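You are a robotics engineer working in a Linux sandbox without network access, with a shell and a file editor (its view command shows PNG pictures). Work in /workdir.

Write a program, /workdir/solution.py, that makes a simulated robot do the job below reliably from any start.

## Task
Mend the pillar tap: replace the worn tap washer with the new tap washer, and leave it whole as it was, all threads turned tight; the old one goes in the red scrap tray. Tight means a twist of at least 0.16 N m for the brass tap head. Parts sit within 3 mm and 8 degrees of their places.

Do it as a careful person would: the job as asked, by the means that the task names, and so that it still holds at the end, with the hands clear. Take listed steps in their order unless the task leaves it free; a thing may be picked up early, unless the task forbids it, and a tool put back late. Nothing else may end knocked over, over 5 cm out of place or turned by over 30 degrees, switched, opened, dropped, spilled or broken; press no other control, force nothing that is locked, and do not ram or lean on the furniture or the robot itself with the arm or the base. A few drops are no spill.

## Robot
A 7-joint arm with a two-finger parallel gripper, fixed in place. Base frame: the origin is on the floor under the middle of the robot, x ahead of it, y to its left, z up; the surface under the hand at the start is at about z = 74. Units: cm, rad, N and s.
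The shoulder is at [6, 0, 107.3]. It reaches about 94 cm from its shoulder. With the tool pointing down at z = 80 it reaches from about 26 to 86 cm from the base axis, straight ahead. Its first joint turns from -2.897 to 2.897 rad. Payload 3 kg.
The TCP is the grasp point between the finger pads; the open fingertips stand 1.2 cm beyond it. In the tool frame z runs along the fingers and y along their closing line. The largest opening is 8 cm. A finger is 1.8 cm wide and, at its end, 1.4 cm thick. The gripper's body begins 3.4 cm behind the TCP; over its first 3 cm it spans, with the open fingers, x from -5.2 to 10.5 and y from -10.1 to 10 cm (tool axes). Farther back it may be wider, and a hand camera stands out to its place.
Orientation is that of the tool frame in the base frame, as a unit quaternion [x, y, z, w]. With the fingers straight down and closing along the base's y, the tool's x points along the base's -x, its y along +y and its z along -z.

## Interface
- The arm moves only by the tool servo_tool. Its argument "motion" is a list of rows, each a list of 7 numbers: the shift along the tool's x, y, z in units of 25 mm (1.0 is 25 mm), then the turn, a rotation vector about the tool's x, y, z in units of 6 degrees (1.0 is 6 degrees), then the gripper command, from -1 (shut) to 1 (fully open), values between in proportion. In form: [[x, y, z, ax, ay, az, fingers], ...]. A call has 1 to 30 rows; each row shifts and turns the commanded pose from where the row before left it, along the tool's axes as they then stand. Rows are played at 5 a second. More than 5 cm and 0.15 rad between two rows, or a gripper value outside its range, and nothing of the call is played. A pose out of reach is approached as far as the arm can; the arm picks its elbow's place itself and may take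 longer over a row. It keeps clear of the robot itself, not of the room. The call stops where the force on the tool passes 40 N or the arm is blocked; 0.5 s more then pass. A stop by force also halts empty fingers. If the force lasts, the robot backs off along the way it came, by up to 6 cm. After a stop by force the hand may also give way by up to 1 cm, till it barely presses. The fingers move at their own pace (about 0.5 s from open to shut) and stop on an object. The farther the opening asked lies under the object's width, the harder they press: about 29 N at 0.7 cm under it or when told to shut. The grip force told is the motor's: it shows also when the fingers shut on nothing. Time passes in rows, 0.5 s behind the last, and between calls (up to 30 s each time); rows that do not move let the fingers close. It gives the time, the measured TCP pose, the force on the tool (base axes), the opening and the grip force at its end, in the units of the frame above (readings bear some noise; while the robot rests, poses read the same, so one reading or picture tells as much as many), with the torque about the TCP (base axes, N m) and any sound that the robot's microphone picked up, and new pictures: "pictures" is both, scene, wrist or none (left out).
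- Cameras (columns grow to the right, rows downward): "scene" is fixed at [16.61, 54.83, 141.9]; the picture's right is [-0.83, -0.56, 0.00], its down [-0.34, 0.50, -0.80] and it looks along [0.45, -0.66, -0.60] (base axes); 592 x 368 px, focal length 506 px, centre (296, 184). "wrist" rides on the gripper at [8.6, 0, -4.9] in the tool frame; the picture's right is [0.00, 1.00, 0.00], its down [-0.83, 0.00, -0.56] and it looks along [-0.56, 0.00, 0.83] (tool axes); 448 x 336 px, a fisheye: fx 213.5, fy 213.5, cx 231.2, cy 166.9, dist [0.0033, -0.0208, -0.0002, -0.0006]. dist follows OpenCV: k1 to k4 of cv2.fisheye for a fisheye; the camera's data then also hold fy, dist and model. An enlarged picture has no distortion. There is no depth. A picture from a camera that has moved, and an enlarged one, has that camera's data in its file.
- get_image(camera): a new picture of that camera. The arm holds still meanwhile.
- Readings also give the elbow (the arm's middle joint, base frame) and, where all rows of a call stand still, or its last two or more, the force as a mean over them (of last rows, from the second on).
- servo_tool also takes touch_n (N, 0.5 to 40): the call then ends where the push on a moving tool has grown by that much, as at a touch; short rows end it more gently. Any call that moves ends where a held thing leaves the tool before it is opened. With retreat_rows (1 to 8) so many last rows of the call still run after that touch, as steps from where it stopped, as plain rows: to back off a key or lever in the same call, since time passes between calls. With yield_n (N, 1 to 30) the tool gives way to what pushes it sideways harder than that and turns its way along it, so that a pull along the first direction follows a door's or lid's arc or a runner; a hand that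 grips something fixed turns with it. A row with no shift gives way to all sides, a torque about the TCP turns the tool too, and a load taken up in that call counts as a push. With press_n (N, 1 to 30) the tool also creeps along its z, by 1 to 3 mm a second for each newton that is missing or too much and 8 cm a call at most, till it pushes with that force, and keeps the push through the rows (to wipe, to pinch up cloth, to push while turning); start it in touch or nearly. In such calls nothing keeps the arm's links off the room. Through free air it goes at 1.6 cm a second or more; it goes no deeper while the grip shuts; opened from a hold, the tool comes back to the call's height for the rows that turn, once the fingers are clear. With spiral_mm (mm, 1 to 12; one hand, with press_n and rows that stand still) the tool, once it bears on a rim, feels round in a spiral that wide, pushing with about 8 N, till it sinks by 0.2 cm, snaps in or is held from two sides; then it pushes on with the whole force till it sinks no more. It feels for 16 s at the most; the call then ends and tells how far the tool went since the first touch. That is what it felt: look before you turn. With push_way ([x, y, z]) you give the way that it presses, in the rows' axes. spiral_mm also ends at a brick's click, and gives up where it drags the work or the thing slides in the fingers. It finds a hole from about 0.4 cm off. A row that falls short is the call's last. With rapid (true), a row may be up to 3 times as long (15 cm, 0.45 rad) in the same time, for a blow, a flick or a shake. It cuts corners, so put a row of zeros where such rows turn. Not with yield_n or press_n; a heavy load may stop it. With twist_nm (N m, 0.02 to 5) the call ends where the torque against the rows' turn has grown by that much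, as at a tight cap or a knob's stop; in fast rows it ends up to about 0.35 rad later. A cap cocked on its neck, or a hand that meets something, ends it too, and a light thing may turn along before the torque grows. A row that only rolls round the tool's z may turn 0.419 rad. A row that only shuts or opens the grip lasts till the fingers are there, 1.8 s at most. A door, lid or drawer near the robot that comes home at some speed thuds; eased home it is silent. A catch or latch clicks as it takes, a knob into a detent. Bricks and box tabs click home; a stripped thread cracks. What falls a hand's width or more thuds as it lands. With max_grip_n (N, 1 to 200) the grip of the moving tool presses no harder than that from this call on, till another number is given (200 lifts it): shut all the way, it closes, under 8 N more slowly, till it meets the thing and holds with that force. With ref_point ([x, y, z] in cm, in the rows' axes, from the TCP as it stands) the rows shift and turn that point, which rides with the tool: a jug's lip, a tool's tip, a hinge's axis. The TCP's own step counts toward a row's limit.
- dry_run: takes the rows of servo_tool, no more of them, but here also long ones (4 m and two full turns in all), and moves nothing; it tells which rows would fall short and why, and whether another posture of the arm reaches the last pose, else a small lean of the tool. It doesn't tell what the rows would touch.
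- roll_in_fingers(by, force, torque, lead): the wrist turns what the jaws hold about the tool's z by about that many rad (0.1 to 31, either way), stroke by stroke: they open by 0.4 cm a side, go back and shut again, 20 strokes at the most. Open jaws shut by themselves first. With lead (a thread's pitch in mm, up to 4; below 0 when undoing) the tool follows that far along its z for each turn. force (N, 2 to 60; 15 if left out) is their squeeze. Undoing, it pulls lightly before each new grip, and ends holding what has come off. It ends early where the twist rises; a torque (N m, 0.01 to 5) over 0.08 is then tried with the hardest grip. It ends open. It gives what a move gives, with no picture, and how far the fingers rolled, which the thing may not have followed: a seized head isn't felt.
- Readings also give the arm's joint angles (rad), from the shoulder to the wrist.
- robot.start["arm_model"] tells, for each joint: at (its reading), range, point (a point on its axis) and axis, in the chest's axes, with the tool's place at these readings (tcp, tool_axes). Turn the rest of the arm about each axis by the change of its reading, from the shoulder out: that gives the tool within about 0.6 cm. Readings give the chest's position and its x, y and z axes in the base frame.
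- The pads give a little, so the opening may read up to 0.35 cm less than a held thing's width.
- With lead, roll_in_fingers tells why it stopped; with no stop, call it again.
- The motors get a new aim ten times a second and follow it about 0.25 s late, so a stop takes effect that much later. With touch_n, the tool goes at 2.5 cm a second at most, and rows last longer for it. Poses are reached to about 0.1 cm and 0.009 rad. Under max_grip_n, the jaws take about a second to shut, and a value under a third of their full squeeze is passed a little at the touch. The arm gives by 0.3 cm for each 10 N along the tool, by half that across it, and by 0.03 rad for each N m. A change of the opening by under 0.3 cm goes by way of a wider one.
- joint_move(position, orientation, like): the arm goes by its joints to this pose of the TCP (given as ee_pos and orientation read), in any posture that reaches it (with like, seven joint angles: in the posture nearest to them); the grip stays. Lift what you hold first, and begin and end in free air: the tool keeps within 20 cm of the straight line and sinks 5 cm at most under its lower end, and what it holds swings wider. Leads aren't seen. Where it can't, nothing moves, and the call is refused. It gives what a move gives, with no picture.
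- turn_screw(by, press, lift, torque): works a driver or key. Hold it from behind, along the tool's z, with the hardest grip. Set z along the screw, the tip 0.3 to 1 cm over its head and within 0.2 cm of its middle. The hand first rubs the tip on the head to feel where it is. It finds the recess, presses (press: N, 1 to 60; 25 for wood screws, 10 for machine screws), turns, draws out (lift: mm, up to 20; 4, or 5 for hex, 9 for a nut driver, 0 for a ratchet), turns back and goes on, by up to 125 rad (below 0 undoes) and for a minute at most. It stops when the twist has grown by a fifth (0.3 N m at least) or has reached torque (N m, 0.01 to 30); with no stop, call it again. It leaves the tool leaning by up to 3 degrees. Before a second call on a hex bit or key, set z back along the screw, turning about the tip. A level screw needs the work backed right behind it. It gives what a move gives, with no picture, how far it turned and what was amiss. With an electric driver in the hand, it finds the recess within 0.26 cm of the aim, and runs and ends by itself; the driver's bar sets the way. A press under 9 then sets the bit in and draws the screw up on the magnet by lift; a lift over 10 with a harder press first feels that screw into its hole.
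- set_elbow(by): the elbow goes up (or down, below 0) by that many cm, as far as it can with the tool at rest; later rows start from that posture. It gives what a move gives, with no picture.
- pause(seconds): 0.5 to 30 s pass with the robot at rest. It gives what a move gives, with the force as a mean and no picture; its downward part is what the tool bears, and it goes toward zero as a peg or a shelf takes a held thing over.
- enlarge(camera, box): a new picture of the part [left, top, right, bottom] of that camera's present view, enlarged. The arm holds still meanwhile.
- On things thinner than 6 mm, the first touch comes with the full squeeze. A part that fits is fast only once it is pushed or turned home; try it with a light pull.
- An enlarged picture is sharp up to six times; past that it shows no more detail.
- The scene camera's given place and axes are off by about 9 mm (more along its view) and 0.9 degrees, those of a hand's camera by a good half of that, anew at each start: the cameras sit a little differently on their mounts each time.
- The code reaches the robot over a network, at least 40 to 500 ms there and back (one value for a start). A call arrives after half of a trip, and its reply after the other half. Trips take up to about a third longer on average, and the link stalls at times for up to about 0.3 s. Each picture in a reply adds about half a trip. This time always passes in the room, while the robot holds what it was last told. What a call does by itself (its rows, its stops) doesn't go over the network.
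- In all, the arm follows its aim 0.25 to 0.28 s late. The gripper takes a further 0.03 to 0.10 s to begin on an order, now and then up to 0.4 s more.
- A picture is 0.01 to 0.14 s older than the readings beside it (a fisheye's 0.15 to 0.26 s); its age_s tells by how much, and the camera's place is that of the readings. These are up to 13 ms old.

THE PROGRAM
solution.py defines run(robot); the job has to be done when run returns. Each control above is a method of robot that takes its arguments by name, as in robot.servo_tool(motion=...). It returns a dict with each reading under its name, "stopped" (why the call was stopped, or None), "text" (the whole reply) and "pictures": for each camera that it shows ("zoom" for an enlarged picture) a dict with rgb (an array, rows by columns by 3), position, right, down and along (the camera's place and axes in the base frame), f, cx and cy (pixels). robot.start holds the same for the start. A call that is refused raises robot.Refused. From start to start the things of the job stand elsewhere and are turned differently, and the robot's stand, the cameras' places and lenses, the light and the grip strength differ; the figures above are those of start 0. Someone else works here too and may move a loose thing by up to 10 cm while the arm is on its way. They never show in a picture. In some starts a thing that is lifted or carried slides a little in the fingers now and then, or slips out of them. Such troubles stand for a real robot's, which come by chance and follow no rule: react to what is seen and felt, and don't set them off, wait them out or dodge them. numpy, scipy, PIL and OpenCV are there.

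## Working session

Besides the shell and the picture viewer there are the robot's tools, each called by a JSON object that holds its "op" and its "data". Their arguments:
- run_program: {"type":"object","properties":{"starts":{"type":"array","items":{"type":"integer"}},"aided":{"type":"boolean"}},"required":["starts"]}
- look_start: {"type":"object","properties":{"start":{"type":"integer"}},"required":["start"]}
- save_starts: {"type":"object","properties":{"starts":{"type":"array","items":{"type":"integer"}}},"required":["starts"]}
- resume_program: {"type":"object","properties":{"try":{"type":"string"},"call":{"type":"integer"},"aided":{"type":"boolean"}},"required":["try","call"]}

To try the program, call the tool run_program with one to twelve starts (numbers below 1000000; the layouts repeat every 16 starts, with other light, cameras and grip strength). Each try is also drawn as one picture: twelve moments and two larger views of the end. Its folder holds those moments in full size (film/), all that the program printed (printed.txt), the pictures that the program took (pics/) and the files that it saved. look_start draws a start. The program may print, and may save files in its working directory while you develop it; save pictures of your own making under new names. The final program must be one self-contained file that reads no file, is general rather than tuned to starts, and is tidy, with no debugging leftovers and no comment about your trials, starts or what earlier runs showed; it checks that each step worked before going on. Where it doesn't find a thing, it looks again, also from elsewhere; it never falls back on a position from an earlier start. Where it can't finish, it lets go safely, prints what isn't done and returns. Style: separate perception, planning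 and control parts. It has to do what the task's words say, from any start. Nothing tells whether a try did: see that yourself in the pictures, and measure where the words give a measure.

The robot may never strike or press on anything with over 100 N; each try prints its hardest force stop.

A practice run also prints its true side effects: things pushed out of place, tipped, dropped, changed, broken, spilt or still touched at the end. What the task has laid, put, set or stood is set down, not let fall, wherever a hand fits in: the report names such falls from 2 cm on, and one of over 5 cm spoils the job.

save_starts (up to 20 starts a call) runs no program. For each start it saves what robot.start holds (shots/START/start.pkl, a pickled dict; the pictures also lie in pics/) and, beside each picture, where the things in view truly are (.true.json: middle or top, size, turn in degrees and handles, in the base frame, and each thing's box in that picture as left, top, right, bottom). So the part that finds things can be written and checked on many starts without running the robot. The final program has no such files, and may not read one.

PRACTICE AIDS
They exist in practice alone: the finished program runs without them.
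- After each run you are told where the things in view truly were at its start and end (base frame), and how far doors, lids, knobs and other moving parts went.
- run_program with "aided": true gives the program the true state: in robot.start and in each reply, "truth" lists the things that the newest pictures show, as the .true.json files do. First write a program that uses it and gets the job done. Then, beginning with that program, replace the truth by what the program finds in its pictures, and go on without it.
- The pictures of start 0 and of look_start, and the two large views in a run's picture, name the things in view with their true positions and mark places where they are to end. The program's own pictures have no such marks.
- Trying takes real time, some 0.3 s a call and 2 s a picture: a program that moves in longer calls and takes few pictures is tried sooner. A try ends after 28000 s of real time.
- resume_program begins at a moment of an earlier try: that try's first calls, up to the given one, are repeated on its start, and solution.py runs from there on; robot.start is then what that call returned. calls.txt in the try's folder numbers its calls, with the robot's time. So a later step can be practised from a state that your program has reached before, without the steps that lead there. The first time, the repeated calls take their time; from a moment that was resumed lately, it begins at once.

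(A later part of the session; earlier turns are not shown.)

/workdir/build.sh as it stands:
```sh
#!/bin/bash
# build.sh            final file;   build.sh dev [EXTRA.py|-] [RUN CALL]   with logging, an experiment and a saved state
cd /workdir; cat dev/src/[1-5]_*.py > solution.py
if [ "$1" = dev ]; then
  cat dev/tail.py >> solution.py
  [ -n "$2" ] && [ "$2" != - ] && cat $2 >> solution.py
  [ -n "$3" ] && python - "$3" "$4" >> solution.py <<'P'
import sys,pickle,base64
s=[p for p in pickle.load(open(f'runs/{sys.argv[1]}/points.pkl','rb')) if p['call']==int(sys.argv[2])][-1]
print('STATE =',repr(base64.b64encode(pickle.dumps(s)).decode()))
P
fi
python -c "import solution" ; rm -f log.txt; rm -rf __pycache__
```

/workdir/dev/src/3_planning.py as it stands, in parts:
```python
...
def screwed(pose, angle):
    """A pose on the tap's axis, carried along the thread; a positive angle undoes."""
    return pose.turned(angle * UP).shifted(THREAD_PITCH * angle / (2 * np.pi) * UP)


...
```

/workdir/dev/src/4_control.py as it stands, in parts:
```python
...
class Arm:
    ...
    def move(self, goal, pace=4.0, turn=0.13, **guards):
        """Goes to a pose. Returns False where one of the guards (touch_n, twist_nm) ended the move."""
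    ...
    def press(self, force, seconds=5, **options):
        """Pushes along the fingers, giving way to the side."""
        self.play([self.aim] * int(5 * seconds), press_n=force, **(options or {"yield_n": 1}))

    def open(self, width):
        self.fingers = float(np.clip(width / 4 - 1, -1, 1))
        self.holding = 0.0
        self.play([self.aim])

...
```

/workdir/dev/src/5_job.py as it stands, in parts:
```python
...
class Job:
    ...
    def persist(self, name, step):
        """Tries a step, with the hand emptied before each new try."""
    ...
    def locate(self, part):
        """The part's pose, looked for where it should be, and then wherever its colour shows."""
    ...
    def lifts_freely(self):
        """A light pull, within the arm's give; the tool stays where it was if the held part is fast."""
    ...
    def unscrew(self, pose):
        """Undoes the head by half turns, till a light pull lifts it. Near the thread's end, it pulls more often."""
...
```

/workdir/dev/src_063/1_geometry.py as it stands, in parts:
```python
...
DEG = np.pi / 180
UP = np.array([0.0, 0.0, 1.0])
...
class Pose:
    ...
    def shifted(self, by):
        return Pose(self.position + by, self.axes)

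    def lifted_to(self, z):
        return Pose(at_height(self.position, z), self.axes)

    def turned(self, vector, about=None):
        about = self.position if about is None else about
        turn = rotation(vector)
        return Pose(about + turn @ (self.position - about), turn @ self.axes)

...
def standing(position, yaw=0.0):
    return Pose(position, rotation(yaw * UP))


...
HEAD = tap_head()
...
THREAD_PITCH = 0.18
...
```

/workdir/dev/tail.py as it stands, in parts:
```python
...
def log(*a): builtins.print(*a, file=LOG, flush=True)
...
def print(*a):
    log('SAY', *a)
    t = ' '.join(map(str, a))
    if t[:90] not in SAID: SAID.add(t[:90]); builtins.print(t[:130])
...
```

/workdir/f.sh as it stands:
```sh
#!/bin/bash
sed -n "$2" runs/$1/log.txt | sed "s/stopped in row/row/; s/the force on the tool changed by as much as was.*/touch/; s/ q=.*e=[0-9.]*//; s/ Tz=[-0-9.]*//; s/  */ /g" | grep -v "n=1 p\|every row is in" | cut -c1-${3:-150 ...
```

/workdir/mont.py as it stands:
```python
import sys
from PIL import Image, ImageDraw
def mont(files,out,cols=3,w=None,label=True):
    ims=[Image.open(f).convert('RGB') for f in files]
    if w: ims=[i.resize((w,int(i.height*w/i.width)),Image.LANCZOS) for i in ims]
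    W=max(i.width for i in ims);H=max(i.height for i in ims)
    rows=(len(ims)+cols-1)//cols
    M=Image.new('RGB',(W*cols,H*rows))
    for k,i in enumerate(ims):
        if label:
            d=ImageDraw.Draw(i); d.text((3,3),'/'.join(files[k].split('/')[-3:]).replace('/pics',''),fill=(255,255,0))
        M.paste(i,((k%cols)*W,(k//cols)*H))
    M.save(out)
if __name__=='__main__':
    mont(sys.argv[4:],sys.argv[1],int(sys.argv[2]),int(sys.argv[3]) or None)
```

```bash
cd /workdir && cat > dev/x_pop.py <<'E'
MAXCALLS = 3000
def EXPERIMENT(job):
    arm = job.arm; rng = np.random.default_rng(1)
    job.persist('a', job.find_tap); job.persist('b', job.take_handle_off)
    pose = job.locate(HEAD); home = job.homes[HEAD] = standing(job.bench.tap.position + HEAD.seat * UP, pose.yaw)
    job.unscrew(pose)
    top = arm.aim.turned(-60 * DEG * UP); top = top.lifted_to(home.z + HEAD.grip_height + 3 * THREAD_PITCH)
    for trial in range(60):
        policy = trial % 3; lift, turn = [(0, 0.2), (0.35, 0.2), (0.35, 0.05)][policy]
        T = top.shifted(np.r_[rng.normal(0, 0.05, 2), 0])
        arm.move(T.shifted(0.7 * UP)); arm.press(4, 2)
        arm.move(screwed(T, -75 * DEG), turn=0.15)
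        arm.move(screwed(T, -15 * DEG).shifted(lift * UP), turn=0.2)
        z = arm.pose.z; F0 = arm.reading['force']
        ok = arm.move(screwed(T, 18 * DEG).shifted(lift * UP), turn=turn, touch_n=14)
        log('POP', policy, int(ok), round(z - T.z, 2), round(arm.pose.z - T.z, 2), *F0, *arm.reading['force'])
        if not job.lifts_freely():
            arm.move(screwed(T, 40 * DEG)); log('LATE', policy, job.lifts_freely())
    arm.press(4, 2); arm.open(5); arm.move(arm.aim.shifted(6 * UP))
E
bash build.sh dev dev/x_pop.py
```

```text
(no output)
```

{"op": "run_program", "data": {"starts": [216,166,207,212], "aided": true}}

```text
start 216: the program ran to its end; ended at 1034 s after 609 calls; force stops 0; side effects: spare tap head is still touched; picture: runs/069_start216/film.png
truly, at the start (base frame, cm): new tap washer middle [41.3, 54.6, 75.7], turned 171.0 degrees; brass tap head middle [51.5, 50.1, 85.1], turned -45.0 degrees; cross handle middle [51.5, 50.1, 88.2], turned -45.0 degrees; scrap tray top [49.2, 35.3, 74.4], turned -40.0 degrees; red seal middle [68.8, 18.6, 74.6], turned -45.0 degrees
truly, at the end (base frame, cm): new tap washer middle [41.3, 54.6, 75.7], turned 171.0 degrees; brass tap head middle [51.5, 50.0, 85.7], turned -48.0 degrees; cross handle middle [35.4, 44.1, 75.0], turned -69.0 degrees; scrap tray top [49.2, 35.3, 74.4], turned -40.0 degrees; tap leaflet middle [64.1, 60.4, 87.3], turned -50.0 degrees; red scrap tray middle [49.2, 35.3, 74.9], turned -40.0 degrees
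~~~^^
  File "solution.py", line 1178, in check_hold
    raise Mishap("the part slid in the fingers")
<run_path>.Mishap: the part

start 166: the program ran to its end; ended at 1459 s after 774 calls; force stops 1, the hardest at 40 N; side effects: none; picture: runs/069_start166/film.png
truly, at the start (base frame, cm): new tap washer middle [38.4, 61.8, 75.7], turned -128.0 degrees; brass tap head middle [47.9, 67.7, 85.1], turned -45.0 degrees; cross handle middle [47.9, 67.7, 88.2], turned -45.0 degrees; scrap tray top [44.2, 47.5, 74.4], turned -23.0 degrees
truly, at the end (base frame, cm): new tap washer middle [38.4, 61.8, 75.7], turned -128.0 degrees; brass tap head middle [47.9, 67.7, 85.7], turned -46.0 degrees; cross handle middle [25.8, 57.7, 75.0], turned -54.0 degrees; scrap tray top [44.2, 47.5, 74.4], turned -23.0 degrees; tap leaflet middle [70.9, 78.3, 87.3], turned -39.0 degrees; red scrap tray middle [44.2, 47.5, 74.9], turned -23.0 degrees; trap body middle [72.6, 45.1, 77.6], turned 45.0 degrees; red seal middle [65.3, 36.3, 74.6], turned -45.0 degrees

start 207: the program ran to its end; ended at 408 s after 287 calls; force stops 1, the hardest at 40 N; side effects: spare tap head is still touched; picture: runs/069_start207/film.png
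truly, at the start (base frame, cm): new tap washer middle [41.9, 67.2, 75.7], turned -18.0 degrees; brass tap head middle [47.9, 53.6, 85.1], turned -45.0 degrees; cross handle middle [47.9, 53.6, 88.2], turned -45.0 degrees; scrap tray top [63.0, 45.6, 74.4], turned -35.0 degrees
truly, at the end (base frame, cm): new tap washer middle [41.9, 67.2, 75.7], turned -18.0 degrees; brass tap head middle [47.9, 53.6, 85.7], turned -88.0 degrees; cross handle middle [35.8, 43.7, 75.0], turned -70.0 degrees; scrap tray top [63.0, 45.6, 74.4], turned -35.0 degrees; red scrap tray middle [63.0, 45.6, 74.9], turned -35.0 degrees; tap leaflet middle [72.2, 61.9, 87.3], turned -45.0 degrees; red seal middle [65.3, 22.1, 74.6], turned -45.0 degrees
(stopped in row 3: the force on the tool passed its limit at 40 N (the readings are from after the stop); the commanded pose is no

start 212: the program ran to its end; ended at 1086 s after 629 calls; force stops 0; side effects: none; picture: runs/069_start212/film.png
truly, at the start (base frame, cm): new tap washer middle [45.9, 43.9, 75.7], turned -61.0 degrees; brass tap head middle [47.9, 53.6, 85.1], turned -45.0 degrees; cross handle middle [47.9, 53.6, 88.2], turned -45.0 degrees; scrap tray top [61.6, 43.3, 74.4], turned -49.0 degrees
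truly, at the end (base frame, cm): new tap washer middle [45.9, 43.9, 75.7], turned -61.0 degrees; brass tap head middle [47.9, 53.6, 85.7], turned -48.0 degrees; cross handle middle [33.8, 45.6, 75.0], turned -97.0 degrees; scrap tray top [61.6, 43.3, 74.4], turned -49.0 degrees; tap leaflet middle [57.9, 74.1, 87.3], turned -40.0 degrees; red scrap tray middle [61.6, 43.3, 74.9], turned -49.0 degrees; trap body middle [72.6, 30.9, 77.6], turned 45.0 degrees
```

```bash
cd /workdir && bash build.sh && python - <<'E'
import glob,numpy as np
np.set_printoptions(precision=2,suppress=True,linewidth=200)
for f in sorted(glob.glob('runs/069_*/log.txt')):
    L=open(f).read().split('\n')
    A=np.array([l.split()[1:] for l in L if l.startswith('POP')],float)
    print(f,len(A),[l[5:] for l in L if l.startswith('LATE')][:30])
    for p in range(3):
        B=A[A[:,0]==p]
        side=np.hypot(B[:,7],B[:,8])
        print('  ',p,len(B),'touch',int((1-B[:,1]).sum()),'z0',B[:,2].mean().round(2),'z1',B[:,3].mean().round(2),'Fz0',B[:,6].mean().round(1),'side',side.mean().round(1),side.max().round(1),'Fz1',B[:,9].mean().round(1),B[:,9].max())
E
for s in 166 207; do n=$(grep -n "passed its limit" runs/069_start$s/log.txt | head -1 | cut -d: -f1); sed -n "$((n-8)),$((n+2))p" runs/069_start$s/log.txt | sed 's/ q=.*e=[0-9.]*//' | cut -c1-190; echo; done;  n=$(grep -n "Traceback" runs/069_start216/log.txt | head -1 | cut -d: -f1); sed -n "$((n-8)),$((n))p" runs/069_start216/log.txt | sed 's/ q=.*e=[0-9.]*//' | cut -c1-190
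```

```text
runs/069_start166/log.txt 60 ['0 False', '1 False', '2 False', '0 False', '1 False', '2 False', '0 False', '1 False', '2 False', '0 False', '1 False', '2 False', '0 True', '1 False', '2 False', '0 False', '1 False', '2 False', '0 False', '1 False', '2 True', '0 False', '1 False', '2 False', '0 False', '1 False', '2 False', '0 False', '1 False', '2 False']
   0 20 touch 1 z0 0.26 z1 0.27 Fz0 7.9 side 4.1 19.1 Fz1 7.0 11.6
   1 20 touch 0 z0 0.26 z1 0.28 Fz0 2.4 side 5.5 10.8 Fz1 2.7 6.3
   2 20 touch 2 z0 0.26 z1 0.28 Fz0 1.8 side 4.7 13.2 Fz1 2.9 7.6
runs/069_start207/log.txt 15 ['2 False', '0 False', '1 True', '2 True', '1 True']
   0 5 touch 0 z0 0.17 z1 0.18 Fz0 5.9 side 2.1 3.3 Fz1 6.4 7.9
   1 5 touch 0 z0 0.2 z1 0.23 Fz0 0.3 side 2.4 5.2 Fz1 0.6 2.9
   2 5 touch 0 z0 0.21 z1 0.23 Fz0 0.2 side 1.6 4.3 Fz1 0.2 3.3
runs/069_start212/log.txt 60 ['2 False', '0 True', '1 True', '2 False', '0 False', '1 True', '2 True', '1 True', '2 False', '0 True', '1 False', '2 True', '0 False', '1 True', '2 False', '0 True', '2 False', '0 False', '1 True', '1 True', '0 False', '1 True', '2 False', '0 True', '2 True']
   0 20 touch 0 z0 0.4 z1 0.41 Fz0 9.0 side 2.9 7.0 Fz1 9.0 12.1
   1 20 touch 0 z0 0.41 z1 0.43 Fz0 3.6 side 2.5 7.7 Fz1 3.6 7.2
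   2 20 touch 0 z0 0.42 z1 0.43 Fz0 3.5 side 2.0 4.7 Fz1 4.0 5.9
runs/069_start216/log.txt 54 ['0 False', '1 False', '2 False', '0 True', '0 False', '1 True', '2 False', '0 False', '1 True', '2 True', '0 True', '2 False', '0 True', '0 True', '2 False', '0 True', '1 False', '2 False', '0 True', '1 True', '2 True', '0 False', '1 True', '2 True', '2 True']
   0 18 touch 0 z0 0.42 z1 0.43 Fz0 10.5 side 3.3 8.9 Fz1 10.4 14.4
   1 18 touch 0 z0 0.43 z1 0.44 Fz0 4.2 side 2.0 4.5 Fz1 4.1 8.3
   2 18 touch 0 z0 0.45 z1 0.46 Fz0 4.4 side 2.0 4.2 Fz1 5.0 9.0
  731 n=3 {'touch_n': 14} p=[47.81 67.83 86.01] a=[142.6  -0.3  -0.5] F=[4.3, 8.3, -0.1] Tz=0.03 w=2.96 g=25.2 
POP 1 1 0.25 0.26 7.8 15.2 -2.0 4.3 8.3 -0.1
  732 n=3  p=[47.81 67.83 86.01] a=[142.6  -0.3  -0.5] F=[5.9, 11.1, -8.7] Tz=0.02 w=2.96 g=25.0 
  733 n=1  p=[47.81 67.83 86.01] a=[142.6  -0.3  -0.5] F=[1.9, 3.4, -1.2] Tz=0.03 w=2.96 g=24.9 
  734 n=3  p=[47.75 67.75 86.  ] a=[164.8  -0.1  -0.5] F=[0.7, 3.6, 5.4] Tz=-0.02 w=2.96 g=25.2 
  735 n=4  p=[47.8  67.64 86.33] a=[164.6  -0.1  -0.2] F=[-0.7, -0.5, -1.6] Tz=0.04 w=2.96 g=24.7 
LATE 1 True
  736 n=6  p=[47.61 67.76 86.31] a=[124.6  -0.3  -0.4] F=[-0.2, -0.7, -1.2] Tz=-0.01 w=2.96 g=25.0 
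  737 n=10 {'press_n': 4, 'yield_n': 1} p=[47.88 67.83 86.13] a=[124.7  -0.3  -0.4] F=[0.6, 0.4, -0.1] Tz=0.01 w=2.96 g=24.9 stopped in row 3: the force on the tool passed its limit at 40 N 
  738 n=9  p=[48.   67.8  86.11] a=[48.9 -0.7 -0.1] F=[3.5, 5.6, 3.5] Tz=0.0 w=2.96 g=25.3 
  739 n=6  p=[47.9  67.82 86.14] a=[109.2  -0.4  -0.3] F=[3.1, 6.6, 0.0] Tz=0.02 w=2.96 g=24.7 

  280 n=3  p=[47.87 53.5  86.56] a=[139.8   0.2   0.4] F=[0.7, 0.3, -2.3] Tz=-0.01 w=2.97 g=39.7 
  281 n=3  p=[47.96 53.57 86.3 ] a=[121.8   0.1   0.5] F=[0.2, -0.1, -1.8] Tz=0.01 w=2.97 g=40.1 
  282 n=10 {'press_n': 4, 'yield_n': 1} p=[47.96 53.59 86.08] a=[121.8   0.1   0.5] F=[-0.1, -0.4, 2.5] Tz=-0.04 w=2.97 g=39.4 
  283 n=9  p=[47.92 53.58 86.04] a=[46.7 -0.2  0.2] F=[-1.9, -4.9, 7.0] Tz=0.0 w=2.97 g=40.2 
  284 n=6  p=[47.95 53.58 86.06] a=[106.7  -0.2  -0. ] F=[-1.9, -3.5, 2.0] Tz=-0.02 w=2.97 g=40.4 
  285 n=12 {'touch_n': 14} p=[47.96 53.63 86.07] a=[139.9  -0.1  -0.1] F=[-0.5, -0.3, 2.9] Tz=-0.01 w=2.97 g=39.6 
POP 2 1 0.33 0.34 -1.9 -3.5 2.0 -0.5 -0.3 2.9
  286 n=3  p=[47.95 53.61 86.54] a=[139.8  -0.1  -0.1] F=[0.5, 0.2, -1.5] Tz=0.01 w=2.97 g=40.0 
  287 n=3  p=[47.97 53.57 86.27] a=[122.    0.3   0.3] F=[-2.9, -3.5, 0.6] Tz=0.01 w=2.96 g=40.7 stopped in row 3: the force on the tool passed its limit at 40 N (the 
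Traceback (most recent call last):
  File "solution.py", line 1935, in run

  603 n=6  p=[51.47 50.14 86.29] a=[106.8   0.   -0.2] F=[3.4, 3.2, 4.5] Tz=-0.04 w=2.95 g=37.8 
  604 n=12 {'touch_n': 14} p=[51.42 50.1  86.3 ] a=[139.8   0.    0. ] F=[1.2, -0.7, 8.4] Tz=0.02 w=2.95 g=37.8 
POP 2 1 0.58 0.59 3.4 3.2 4.5 1.2 -0.7 8.4
  605 n=4  p=[51.21 50.04 86.57] a=[139.8  -0.1   0.5] F=[-0.4, -0.6, -1.5] Tz=0.01 w=2.95 g=37.9 
  606 n=1  p=[51.4  50.09 86.33] a=[139.8   0.    0.4] F=[0.4, -1.2, 5.4] Tz=0.01 w=2.95 g=38.3 
  607 n=3  p=[51.4  50.12 86.29] a=[161.7   0.    0. ] F=[2.0, -0.5, 11.2] Tz=-0.02 w=2.95 g=38.2 
  608 n=6  p=[51.28 49.99 86.56] a=[161.9  -0.   -0.1] F=[1.5, 1.5, -2.6] Tz=0.03 w=2.96 g=37.9 
  609 n=1  p=[51.31 50.1  86.68] a=[161.9   0.3  -0.5] F=[-1.9, -3.9, 20.9] Tz=-0.03 w=2.15 g=37.6 
Traceback (most recent call last):
```

```bash
cd /workdir
bash build.sh && diff dev/sol_063.py solution.py; awk 'length>120' solution.py | wc -l; python -m pyflakes solution.py 2>&1 | head; grep -n -i "truth\|open(\"\|pickle\|start [0-9]\|trial\|earlier\|debug\|TODO" solution.py; sed -n 376,432p solution.py; sed -n 700,756p solution.py
```

```text
1053c1053
<     def over_ground(self, tool, skin):
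---
>     def over_ground(self, tool, opening, skin):
1056c1056
<         return tool.shifted(max(0, ground + 0.15 - lowest_corner(finger_boxes(0.0), tool)) * UP)
---
>         return tool.shifted(max(0, ground + 0.15 - lowest_corner(finger_boxes(opening), tool)) * UP)
1070c1070
<                 tool = self.over_ground(tool_pose(point, bearing(along) + turn, pitch), skin)
---
>                 tool = self.over_ground(tool_pose(point, bearing(along) + turn, pitch), opening, skin)
1083,1084c1083,1084
<         for yaw, pitch in itertools.product(np.arange(0, 360, 7.5) * DEG, np.arange(-30, 46, 7.5) * DEG):
<             tool = self.over_ground(tool_pose(pose.place(part.balance * UP), yaw, pitch), skin)
---
>         for yaw, pitch, roll in lattice(np.arange(0, 360, 7.5), np.arange(-30, 46, 7.5), [-14, -7, 0, 7, 14]) * DEG:
>             tool = tool_pose(pose.place(part.balance * UP), yaw, pitch, roll)
1087d1086
<             tool = tool.shifted((passed.min() + passed.max()) / 2 * heading(yaw + np.pi / 2))
1088a1088,1089
>             tool = tool.shifted((passed.min() + passed.max()) / 2 * heading(yaw + np.pi / 2))
>             tool = self.over_ground(tool, opening, skin)
1091c1092
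<                 options.append((ease - 0.5 * opening, Grasp(tool, opening)))
---
>                 options.append((ease - 0.5 * opening - 30 * abs(roll), Grasp(tool, opening)))
1118a1120,1124
> class Knock(Mishap):
>     """The arm has met something; that isn't to happen over and over."""
>     weight = 5
> 
> 
1184,1185c1190,1191
<                 break
<         raise Mishap(f"the arm was held up ({stop or 'out of reach'})")
---
>                 raise Knock(f"the arm was held up ({stop})")
>         raise Mishap("the arm doesn't get to its goal")
1653c1659,1663
<                 self.grasp(part, pose, grasp)
---
>                 try:
>                     self.grasp(part, pose, grasp)
>                 except Knock:
>                     self.foiled.append(grasp.tool)
>                     raise
1661d1670
<         self.travel(tool.shifted((clear + 1.5) * UP))
1662a1672
>         self.travel(tool.shifted((clear + 1.5) * UP))
0
python3.13: No module named pyflakes
        column, row = np.round(self.project(points)).astype(int).T
        height, width = mask.shape
        inside = (column >= 0) & (column < width) & (row >= 0) & (row < height)
        return np.where(inside, mask[row.clip(0, height - 1), column.clip(0, width - 1)], outside)

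    def shows(self, colour, points):
        return self.marked(self.mask(colour), points)

    def blobs(self, colour, least=4):
        """Middle and area in pixels of each patch of a colour."""
        _, _, stats, middles = cv2.connectedComponentsWithStats(self.mask(colour).astype(np.uint8))
        return [(middle, area) for middle, area in zip(middles[1:], stats[1:, 4]) if area >= least]

    def hulls(self, pieces, pose):
        pixels = (self.project(pose.place(piece)) for piece in pieces)
        return [points[cv2.convexHull(points.astype(np.float32), returnPoints=False)[:, 0]] for points in pixels]

    def outside(self, pieces, pose, pixels):
        """How many pixels each of these lies outside the pieces' outline."""
        distances = [np.full(len(pixels), np.inf)]
        for hull in self.hulls(pieces, pose):
            sides = np.roll(hull, -1, axis=0) - hull
            normals = sides[:, ::-1] * [1, -1] / np.maximum(np.hypot(*sides.T), 1e-9)[:, None]
            distances.append((pixels @ normals.T - (hull * normals).sum(1)).max(1))
        return np.min(distances, axis=0)

    def draw(self, pieces, pose):
        canvas = np.zeros(self.lit.shape, np.uint8)
        for hull in self.hulls(pieces, pose):
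            cv2.fillConvexPoly(canvas, np.round(16 * hull.clip(-1e4, 1e4)).astype(np.int32), 1, shift=4)
        return canvas > 0


def grown(mask, pixels):
    return cv2.distanceTransform((~mask).astype(np.uint8), cv2.DIST_L2, 3) <= pixels


def crossing(views, pixels):
    """The point nearest to one ray of each view, and the farthest that a ray passes it."""
    rays = [view.rays(pixel) for view, pixel in zip(views, pixels)]
    across = [np.eye(3) - np.outer(ray, ray) for ray in rays]
    point = np.linalg.lstsq(sum(across), sum(a @ v.pose.position for a, v in zip(across, views)), rcond=None)[0]
    return point, max(np.linalg.norm(a @ (point - v.pose.position)) for a, v in zip(across, views))


# ---- the tap

def guess_tap(views):
    """Places for the blue cap, the likeliest first: brass over a board that lies on the table."""
    guesses = []
    for view in views:
        for pixel, area in view.blobs("brass"):
            head = view.on_level(pixel, TABLE_GUESS + HEAD.seat + 2)
            foot = at_height(head, TABLE_GUESS)
            score = (min(1.0, area / view.scale(head) ** 2 / 5)
                     * view.shows("wood", foot + ring(3.3, BOARD_TOP)).mean()
                     * view.shows("table", foot + ring(7.5)).mean())

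def handle_under(views, cap):
    return along_streaks(views, standing(cap - HANDLE.height * UP))


def upright_handle(views, place):
    """The pose of the handle where close views agree on its cap, level over a place; or None."""
    pixels = [cap_pixel(view, place + HANDLE.height * UP) for view in views]
    if any(pixel is None for pixel in pixels):
        return None
    cap, miss = crossing(views, pixels)
    return handle_under(views, cap) if miss < 0.1 and abs(cap[2] - HANDLE.height - place[2]) < 2.2 else None


def handle_on_spindle(views, seat, blind):
    """The pose of the handle where it has caught askew on the spindle's tip; None if that tip is bare."""
    tip = seat + (HEAD.seat + HEAD.height - HANDLE.seat) * UP
    if any(view.shows("brass", tip + ring(0.2)).mean() > 0.5 for view in views):
        return None
    outlines = Outlines(HANDLE, views, tip, HANDLE.size + 1, blind=blind)
    seeds = [Pose(seat + tilt * UP, Rotation.from_euler("ZYZ", [way, tilt, spin]).as_matrix())
             for way, tilt, spin in lattice(np.arange(0, 360, 15), np.arange(5, 56, 10), [0, 30, 60]) * DEG]
    pose = max(seeds, key=outlines.match)
    for _ in range(2):
        pose = outlines.fit(along_streaks(views, pose), np.full(6, 0.05), softness=FINE)
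    return pose if outlines.match(pose) > 0.5 else None


def measure_pose(part, views, places, expected, blind, in_tap):
    """The pose of a part near these places, by the quickest means that tells it; or None."""
    return (part is HANDLE and upright_handle(views, places[0])
            or expected and track_pose(part, views, expected, blind)
            or in_tap and part.sole and washer_in_bore(part, views, places[0], blind)
            or in_tap and part is HANDLE and handle_on_spindle(views, places[0], blind)
            or search_pose(part, views, places, blind))


def estimate_grip(part, view, tool, grip):
    """The pose of a held part in the tool's frame. It can only slide and swing between the pads."""
    expected = tool @ grip
    colour = list(part.looks)[-1]
    outlines = Outlines(part, [view], expected.place(part.middle), part.size + 2, [colour])
    sliding, swinging = np.array([[0.002, 0.002, 0.5, 1e-4, 1e-4, 1e-4], [0.05, 0.01, 0.5, 1e-3, 0.2, 1e-3]])
    seeds = [expected.shifted(-drop * UP) for drop in np.arange(-1.2, 2.6, 0.6)]
    slid = max((outlines.fit(seed, sliding, softness=FINE) for seed in seeds), key=outlines.match)
    if colour == "blue" and not view.sees_top(slid):
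        return grip
    if outlines.match(slid) < 0.85 and colour != "blue":      # the cap is too small to show a swing
        seeds = [slid.turned(swing * tool.axes[:, 1], tool.position) for swing in np.arange(-90, 91, 15) * DEG]
        swung = max((outlines.fit(seed, swinging, tool.axes) for seed in seeds), key=outlines.match)
        swing = Rotation.from_matrix(swung.axes @ slid.axes.T).magnitude()
        if swing > 5 * DEG and outlines.match(swung) > max(GOOD_MATCH, outlines.match(slid) + 0.08):
            return tool.inverse() @ swung
    return tool.inverse() @ slid if outlines.match(slid) > max(FAIR_MATCH, outlines.match(expected) + 0.03) else grip


# ======================================================================== planning
```

```bash
cd /workdir && python - <<'E'
import ast,re,collections
src=open('solution.py').read(); t=ast.parse(src)
words=collections.Counter(re.findall(r'[A-Za-z_]\w*',src))
for n in ast.walk(t):
    if isinstance(n,(ast.FunctionDef,ast.ClassDef)) and words[n.name]<2 and not n.name.startswith('__'): print('unused def',n.name)
for n in t.body:
    if isinstance(n,ast.Assign):
        for x in ast.walk(n.targets[0]):
            if isinstance(x,ast.Name) and words[x.id]<2: print('unused const',x.id)
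for f in ast.walk(t):
    if isinstance(f,ast.FunctionDef):
        st={x.id for x in ast.walk(f) if isinstance(x,ast.Name) and isinstance(x.ctx,ast.Store)}|{a.arg for a in f.args.args}
        ld={x.id for x in ast.walk(f) if isinstance(x,ast.Name) and isinstance(x.ctx,ast.Load)}
        if st-ld-{'_','self'}: print(f.name,st-ld-{'_','self'})
E
```

```text
(no output)
```

{"op": "run_program", "data": {"starts": [219,220,221,222,223,224,225,226,227,228,229,230], "aided": false}}

```text
start 219: the program ran to its end; ended at 237 s after 134 calls; force stops 0; side effects: none; picture: runs/070_start219/film.png
truly, at the start (base frame, cm): new tap washer middle [25.8, 68.1, 75.7], turned 27.0 degrees; brass tap head middle [47.9, 60.7, 85.1], turned -45.0 degrees; cross handle middle [47.9, 60.7, 88.2], turned -45.0 degrees; scrap tray top [54.4, 40.1, 74.4], turned -54.0 degrees; red scrap tray middle [54.4, 40.1, 74.9], turned -54.0 degrees
truly, at the end (base frame, cm): new tap washer middle [25.8, 68.1, 75.7], turned 27.0 degrees; brass tap head middle [47.9, 60.7, 85.1], turned -45.0 degrees; cross handle middle [47.9, 60.7, 88.2], turned -45.0 degrees; scrap tray top [54.4, 40.1, 74.4], turned -54.0 degrees
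While trying to find the tap: no tap is in sight
While trying to find the tap: no tap is in sight
While trying to find the tap: no tap is in sight
Not done: find the tap; take the handle off; take the head out; put the worn washer in the scrap tray; put the new washer in; screw the head in tight; push the handle on; see that the worn washer is still in the tray

start 220: the program ran to its end; ended at 628 s after 432 calls; force stops 0; side effects: none; picture: runs/070_start220/film.png
truly, at the start (base frame, cm): new tap washer middle [49.5, 66.8, 75.7], turned 49.0 degrees; brass tap head middle [51.5, 57.1, 85.1], turned -45.0 degrees; cross handle middle [51.5, 57.1, 88.2], turned -45.0 degrees; scrap tray top [64.0, 42.4, 74.4], turned -31.0 degrees
truly, at the end (base frame, cm): brass tap head middle [51.5, 57.1, 85.1], turned -46.0 degrees; cross handle middle [51.5, 57.1, 88.2], turned -46.0 degrees; worn tap washer middle [63.8, 42.5, 76.1], turned -16.0 degrees; scrap tray top [64.0, 42.5, 74.4], turned -31.0 degrees; red scrap tray middle [64.0, 42.5, 74.9], turned -31.0 degrees; trap body middle [76.2, 34.5, 77.6], turned 45.0 degrees; red seal middle [68.8, 25.7, 74.6], turned -45.0 degrees; trap bottom middle [83.3, 26.7, 76.6], turned -45.0 degrees; tap leaflet middle [65.0, 72.4, 87.3], turned -44.0 degrees; black sealing ring middle [76.2, 19.7, 75.2], turned -45.0 degrees; seal rest middle [76.2, 19.7, 74.5], turned -45.0 degrees
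The tap is mended.

start 221: the program ran to its end; ended at 582 s after 430 calls; force stops 0; side effects: none; picture: runs/070_start221/film.png
truly, at the start (base frame, cm): new tap washer middle [43.8, 53.2, 75.7], turned -37.0 degrees; brass tap head middle [44.4, 64.2, 85.1], turned -45.0 degrees; cross handle middle [44.4, 64.2, 88.2], turned -45.0 degrees; scrap tray top [49.7, 44.7, 74.4], turned -62.0 degrees
truly, at the end (base frame, cm): brass tap head middle [44.4, 64.2, 85.1], turned -45.0 degrees; cross handle middle [44.4, 64.2, 88.2], turned -46.0 degrees; worn tap washer middle [49.6, 44.8, 76.1], turned -61.0 degrees; scrap tray top [49.8, 44.8, 74.4], turned -62.0 degrees; red scrap tray middle [49.8, 44.8, 74.9], turned -62.0 degrees; trap body middle [69.1, 41.5, 77.6], turned 45.0 degrees; red seal middle [61.7, 32.7, 74.6], turned -45.0 degrees; black sealing ring middle [69.2, 26.7, 75.2], turned -45.0 degrees; seal rest middle [69.2, 26.7, 74.5], turned -45.0 degrees; trap bottom middle [76.2, 33.8, 76.6], turned -45.0 degrees
The tap is mended.

start 222: the program ran to its end; ended at 636 s after 472 calls; force stops 0; side effects: none; picture: runs/070_start222/film.png
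truly, at the start (base frame, cm): new tap washer middle [30.6, 48.6, 75.7], turned -93.0 degrees; brass tap head middle [47.9, 53.6, 85.1], turned -45.0 degrees; cross handle middle [47.9, 53.6, 88.2], turned -45.0 degrees; scrap tray top [55.2, 37.4, 74.4], turned -80.0 degrees
truly, at the end (base frame, cm): brass tap head middle [47.9, 53.6, 85.1], turned -165.0 degrees; cross handle middle [47.9, 53.6, 88.2], turned -135.0 degrees; worn tap washer middle [55.2, 37.4, 76.1], turned -45.0 degrees; scrap tray top [55.2, 37.4, 74.4], turned -80.0 degrees; red scrap tray middle [55.2, 37.4, 74.9], turned -80.0 degrees; trap body middle [72.6, 30.9, 77.6], turned 45.0 degrees; red seal middle [65.3, 22.1, 74.6], turned -45.0 degrees; black sealing ring middle [72.7, 16.1, 75.2], turned -45.0 degrees; trap bottom middle [79.8, 23.2, 76.6], turned -45.0 degrees; seal rest middle [72.7, 16.1, 74.5], turned -45.0 degrees
While trying to take the handle off: the part slipped out of the fingers
While trying to take the head out: the part slipped out of the fingers
While trying to push the handle on: the handle has moved
The tap is mended.

start 223: the program ran to its end; ended at 551 s after 430 calls; force stops 0; side effects: none; picture: runs/070_start223/film.png
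truly, at the start (base frame, cm): new tap washer middle [41.9, 67.2, 75.7], turned -18.0 degrees; brass tap head middle [47.9, 53.6, 85.1], turned -45.0 degrees; cross handle middle [47.9, 53.6, 88.2], turned -45.0 degrees; scrap tray top [63.0, 45.6, 74.4], turned -35.0 degrees
truly, at the end (base frame, cm): brass tap head middle [47.9, 53.6, 85.1], turned -45.0 degrees; cross handle middle [47.9, 53.6, 88.2], turned -45.0 degrees; worn tap washer middle [63.0, 45.5, 76.1], turned -74.0 degrees; scrap tray top [63.1, 45.5, 74.4], turned -35.0 degrees; tap leaflet middle [72.2, 61.9, 87.3], turned -45.0 degrees; red scrap tray middle [63.1, 45.5, 74.9], turned -35.0 degrees; trap body middle [72.6, 30.9, 77.6], turned 45.0 degrees; red seal middle [65.3, 22.1, 74.6], turned -45.0 degrees; trap bottom middle [79.8, 23.2, 76.6], turned -45.0 degrees; black sealing ring middle [72.7, 16.1, 75.2], turned -45.0 degrees; seal rest middle [72.7, 16.1, 74.5], turned -45.0 degrees
The tap is mended.

start 224: the program ran to its end; ended at 580 s after 438 calls; force stops 0; side effects: none; picture: runs/070_start224/film.png
truly, at the start (base frame, cm): new tap washer middle [49.8, 14.9, 75.7], turned 68.0 degrees; brass tap head middle [66.8, 9.0, 85.1], turned -90.0 degrees; cross handle middle [66.8, 9.0, 88.2], turned -90.0 degrees; scrap tray top [53.3, 2.9, 74.4], turned -118.0 degrees; red scrap tray middle [53.3, 2.9, 74.9], turned -118.0 degrees
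truly, at the end (base frame, cm): brass tap head middle [66.8, 9.0, 85.1], turned -89.0 degrees; cross handle middle [66.8, 9.0, 88.2], turned -89.0 degrees; worn tap washer middle [53.2, 3.0, 76.1], turned -90.0 degrees; scrap tray top [53.3, 2.9, 74.4], turned -118.0 degrees; red scrap tray middle [53.3, 2.9, 74.9], turned -118.0 degrees; trap body middle [68.2, -24.5, 77.6], turned 0.0 degrees; red seal middle [56.8, -25.5, 74.6], turned -90.0 degrees; tap leaflet middle [88.3, 1.7, 87.3], turned -78.0 degrees
While trying to take the head out: the part slid in the fingers
The tap is mended.

start 225: the program ran to its end; ended at 629 s after 508 calls; force stops 0; side effects: none; picture: runs/070_start225/film.png
truly, at the start (base frame, cm): new tap washer middle [62.8, 23.5, 75.7], turned -51.0 degrees; brass tap head middle [66.8, 14.0, 85.1], turned -90.0 degrees; cross handle middle [66.8, 14.0, 88.2], turned -90.0 degrees; scrap tray top [61.9, -5.3, 74.4], turned -117.0 degrees; red seal middle [56.8, -20.5, 74.6], turned -90.0 degrees; black sealing ring middle [57.8, -30.0, 75.2], turned -90.0 degrees; trap body middle [68.2, -19.5, 77.6], turned 0.0 degrees; seal rest middle [57.8, -30.0, 74.5], turned -90.0 degrees; trap bottom middle [67.8, -30.0, 76.6], turned -90.0 degrees; red scrap tray middle [61.9, -5.3, 74.9], turned -117.0 degrees
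truly, at the end (base frame, cm): brass tap head middle [66.8, 14.0, 85.1], turned -90.0 degrees; cross handle middle [66.8, 14.1, 88.2], turned 90.0 degrees; worn tap washer middle [61.9, -5.2, 76.1], turned -90.0 degrees; scrap tray top [61.9, -5.3, 74.4], turned -117.0 degrees; red scrap tray middle [61.9, -5.3, 74.9], turned -117.0 degrees; trap body middle [68.2, -19.5, 77.6], turned 0.0 degrees; red seal middle [56.8, -20.5, 74.6], turned -90.0 degrees; tap leaflet middle [86.8, 4.2, 87.3], turned -86.0 degrees; black sealing ring middle [57.8, -30.0, 75.2], turned -90.0 degrees; trap bottom middle [67.8, -30.0, 76.6], turned -90.0 degrees; seal rest middle [57.8, -30.0, 74.5], turned -90.0 degrees
While trying to push the handle on: the part slid in the fingers
While trying to push the handle on: the part slipped out of the fingers
The tap is mended.

start 226: the program ran to its end; ended at 652 s after 469 calls; force stops 0; side effects: none; picture: runs/070_start226/film.png
truly, at the start (base frame, cm): new tap washer middle [33.6, 54.4, 75.7], turned -133.0 degrees; brass tap head middle [51.5, 50.1, 85.1], turned -45.0 degrees; cross handle middle [51.5, 50.1, 88.2], turned -45.0 degrees; scrap tray top [57.6, 33.7, 74.4], turned -53.0 degrees
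truly, at the end (base frame, cm): brass tap head middle [51.5, 50.1, 85.1], turned -45.0 degrees; cross handle middle [51.5, 50.1, 88.2], turned -45.0 degrees; worn tap washer middle [57.3, 33.8, 76.1], turned -58.0 degrees; scrap tray top [57.6, 33.7, 74.4], turned -53.0 degrees; red scrap tray middle [57.6, 33.7, 74.9], turned -53.0 degrees; trap body middle [76.2, 27.4, 77.6], turned 45.0 degrees; red seal middle [68.8, 18.6, 74.6], turned -45.0 degrees; black sealing ring middle [76.2, 12.6, 75.2], turned -45.0 degrees; seal rest middle [76.2, 12.6, 74.5], turned -45.0 degrees; trap bottom middle [83.3, 19.7, 76.6], turned -45.0 degrees
While trying to put the new washer in: the new washer has moved
The tap is mended.

start 227: the program ran to its end; ended at 683 s after 534 calls; force stops 0; side effects: none; picture: runs/070_start227/film.png
truly, at the start (base frame, cm): new tap washer middle [45.3, 54.3, 75.7], turned 79.0 degrees; brass tap head middle [58.5, 57.1, 85.1], turned -45.0 degrees; cross handle middle [58.5, 57.1, 88.2], turned -45.0 degrees; scrap tray top [53.7, 37.7, 74.4], turned -59.0 degrees
truly, at the end (base frame, cm): brass tap head middle [58.5, 57.1, 85.1], turned 72.0 degrees; cross handle middle [58.6, 57.1, 88.1], turned -46.0 degrees; worn tap washer middle [53.5, 37.8, 76.1], turned -56.0 degrees; scrap tray top [53.7, 37.7, 74.4], turned -59.0 degrees; red scrap tray middle [53.7, 37.7, 74.9], turned -59.0 degrees; red seal middle [75.9, 25.7, 74.6], turned -45.0 degrees; trap body middle [83.3, 34.5, 77.6], turned 45.0 degrees
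While trying to take the head out: the part slid in the fingers
While trying to take the head out: the part slipped out of the fingers
While trying to screw the head in tight: the part slipped out of the fingers
While trying to push the handle on: the handle has moved
The tap is mended.

start 228: the program ran to its end; ended at 620 s after 423 calls; force stops 0; side effects: none; picture: runs/070_start228/film.png
truly, at the start (base frame, cm): new tap washer middle [45.9, 43.9, 75.7], turned -61.0 degrees; brass tap head middle [47.9, 53.6, 85.1], turned -45.0 degrees; cross handle middle [47.9, 53.6, 88.2], turned -45.0 degrees; scrap tray top [61.6, 43.3, 74.4], turned -49.0 degrees
truly, at the end (base frame, cm): brass tap head middle [47.9, 53.6, 85.1], turned -48.0 degrees; cross handle middle [47.9, 53.6, 88.2], turned -45.0 degrees; worn tap washer middle [61.6, 43.5, 76.1], turned 31.0 degrees; scrap tray top [61.7, 43.4, 74.4], turned -49.0 degrees; red scrap tray middle [61.7, 43.4, 74.9], turned -49.0 degrees; trap body middle [72.6, 30.9, 77.6], turned 45.0 degrees; red seal middle [65.3, 22.1, 74.6], turned -45.0 degrees; tap leaflet middle [57.9, 74.1, 87.3], turned -40.0 degrees; trap bottom middle [79.8, 23.2, 76.6], turned -45.0 degrees; black sealing ring middle [72.7, 16.1, 75.2], turned -45.0 degrees; seal rest middle [72.7, 16.1, 74.5], turned -45.0 degrees
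The tap is mended.

start 229: the program ran to its end; ended at 865 s after 539 calls; force stops 0; side effects: none; picture: runs/070_start229/film.png
truly, at the start (base frame, cm): new tap washer middle [77.5, 23.4, 75.7], turned -39.0 degrees; brass tap head middle [66.8, 34.0, 85.1], turned -90.0 degrees; cross handle middle [66.8, 34.0, 88.2], turned -90.0 degrees; scrap tray top [47.5, 28.6, 74.4], turned 103.0 degrees; trap body middle [68.2, 0.5, 77.6], turned 0.0 degrees; red seal middle [56.8, -0.5, 74.6], turned -90.0 degrees; black sealing ring middle [57.8, -10.0, 75.2], turned -90.0 degrees; seal rest middle [57.8, -10.0, 74.5], turned -90.0 degrees; trap bottom middle [67.8, -10.0, 76.6], turned -90.0 degrees; red scrap tray middle [47.5, 28.6, 74.9], turned 103.0 degrees
truly, at the end (base frame, cm): brass tap head middle [66.8, 34.0, 85.1], turned 150.0 degrees; cross handle middle [66.8, 34.1, 88.1], turned -91.0 degrees; worn tap washer middle [47.6, 28.6, 76.1], turned -87.0 degrees; scrap tray top [47.6, 28.7, 74.4], turned 103.0 degrees; red scrap tray middle [47.6, 28.7, 74.9], turned 103.0 degrees; red seal middle [56.8, -0.5, 74.6], turned -90.0 degrees
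While trying to take the head out: the part slipped out of the fingers
While trying to screw the head in tight: the part slipped out of the fingers
While trying to screw the head in tight: the part slipped out of the fingers
While trying to screw the head in tight: the part slid in the fingers
The tap is mended.

start 230: the program ran to its end; ended at 620 s after 455 calls; force stops 0; side effects: none; picture: runs/070_start230/film.png
truly, at the start (base frame, cm): new tap washer middle [38.4, 61.8, 75.7], turned -128.0 degrees; brass tap head middle [47.9, 67.7, 85.1], turned -45.0 degrees; cross handle middle [47.9, 67.7, 88.2], turned -45.0 degrees; scrap tray top [44.2, 47.5, 74.4], turned -23.0 degrees
truly, at the end (base frame, cm): brass tap head middle [47.9, 67.7, 85.1], turned -44.0 degrees; cross handle middle [47.9, 67.7, 88.2], turned -45.0 degrees; worn tap washer middle [44.2, 47.5, 76.1], turned -53.0 degrees; scrap tray top [44.3, 47.5, 74.4], turned -23.0 degrees; red scrap tray middle [44.3, 47.5, 74.9], turned -23.0 degrees; red seal middle [65.3, 36.3, 74.6], turned -45.0 degrees; trap body middle [72.6, 45.1, 77.6], turned 45.0 degrees
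While trying to put the new washer in: the new washer has moved
The tap is mended.
```

```bash
cd /workdir && cp solution.py dev/sol_070.py && cp -r dev/src dev/src_070 && ls runs/070_start219/pics/*.png | head -20 && python mont.py tmp/m.png 3 520 $(ls runs/070_start219/pics/*.png | head -9)
```

```text
runs/070_start219/pics/000_scene.png
runs/070_start219/pics/000_wrist.png
runs/070_start219/pics/001_wrist.png
runs/070_start219/pics/002_scene.png
runs/070_start219/pics/005_wrist.png
runs/070_start219/pics/008_wrist.png
runs/070_start219/pics/011_wrist.png
runs/070_start219/pics/013_wrist.png
runs/070_start219/pics/016_wrist.png
runs/070_start219/pics/019_wrist.png
runs/070_start219/pics/021_wrist.png
runs/070_start219/pics/024_wrist.png
runs/070_start219/pics/027_wrist.png
runs/070_start219/pics/030_wrist.png
runs/070_start219/pics/031_scene.png
runs/070_start219/pics/033_wrist.png
runs/070_start219/pics/036_wrist.png
runs/070_start219/pics/039_wrist.png
runs/070_start219/pics/041_wrist.png
runs/070_start219/pics/042_scene.png
```

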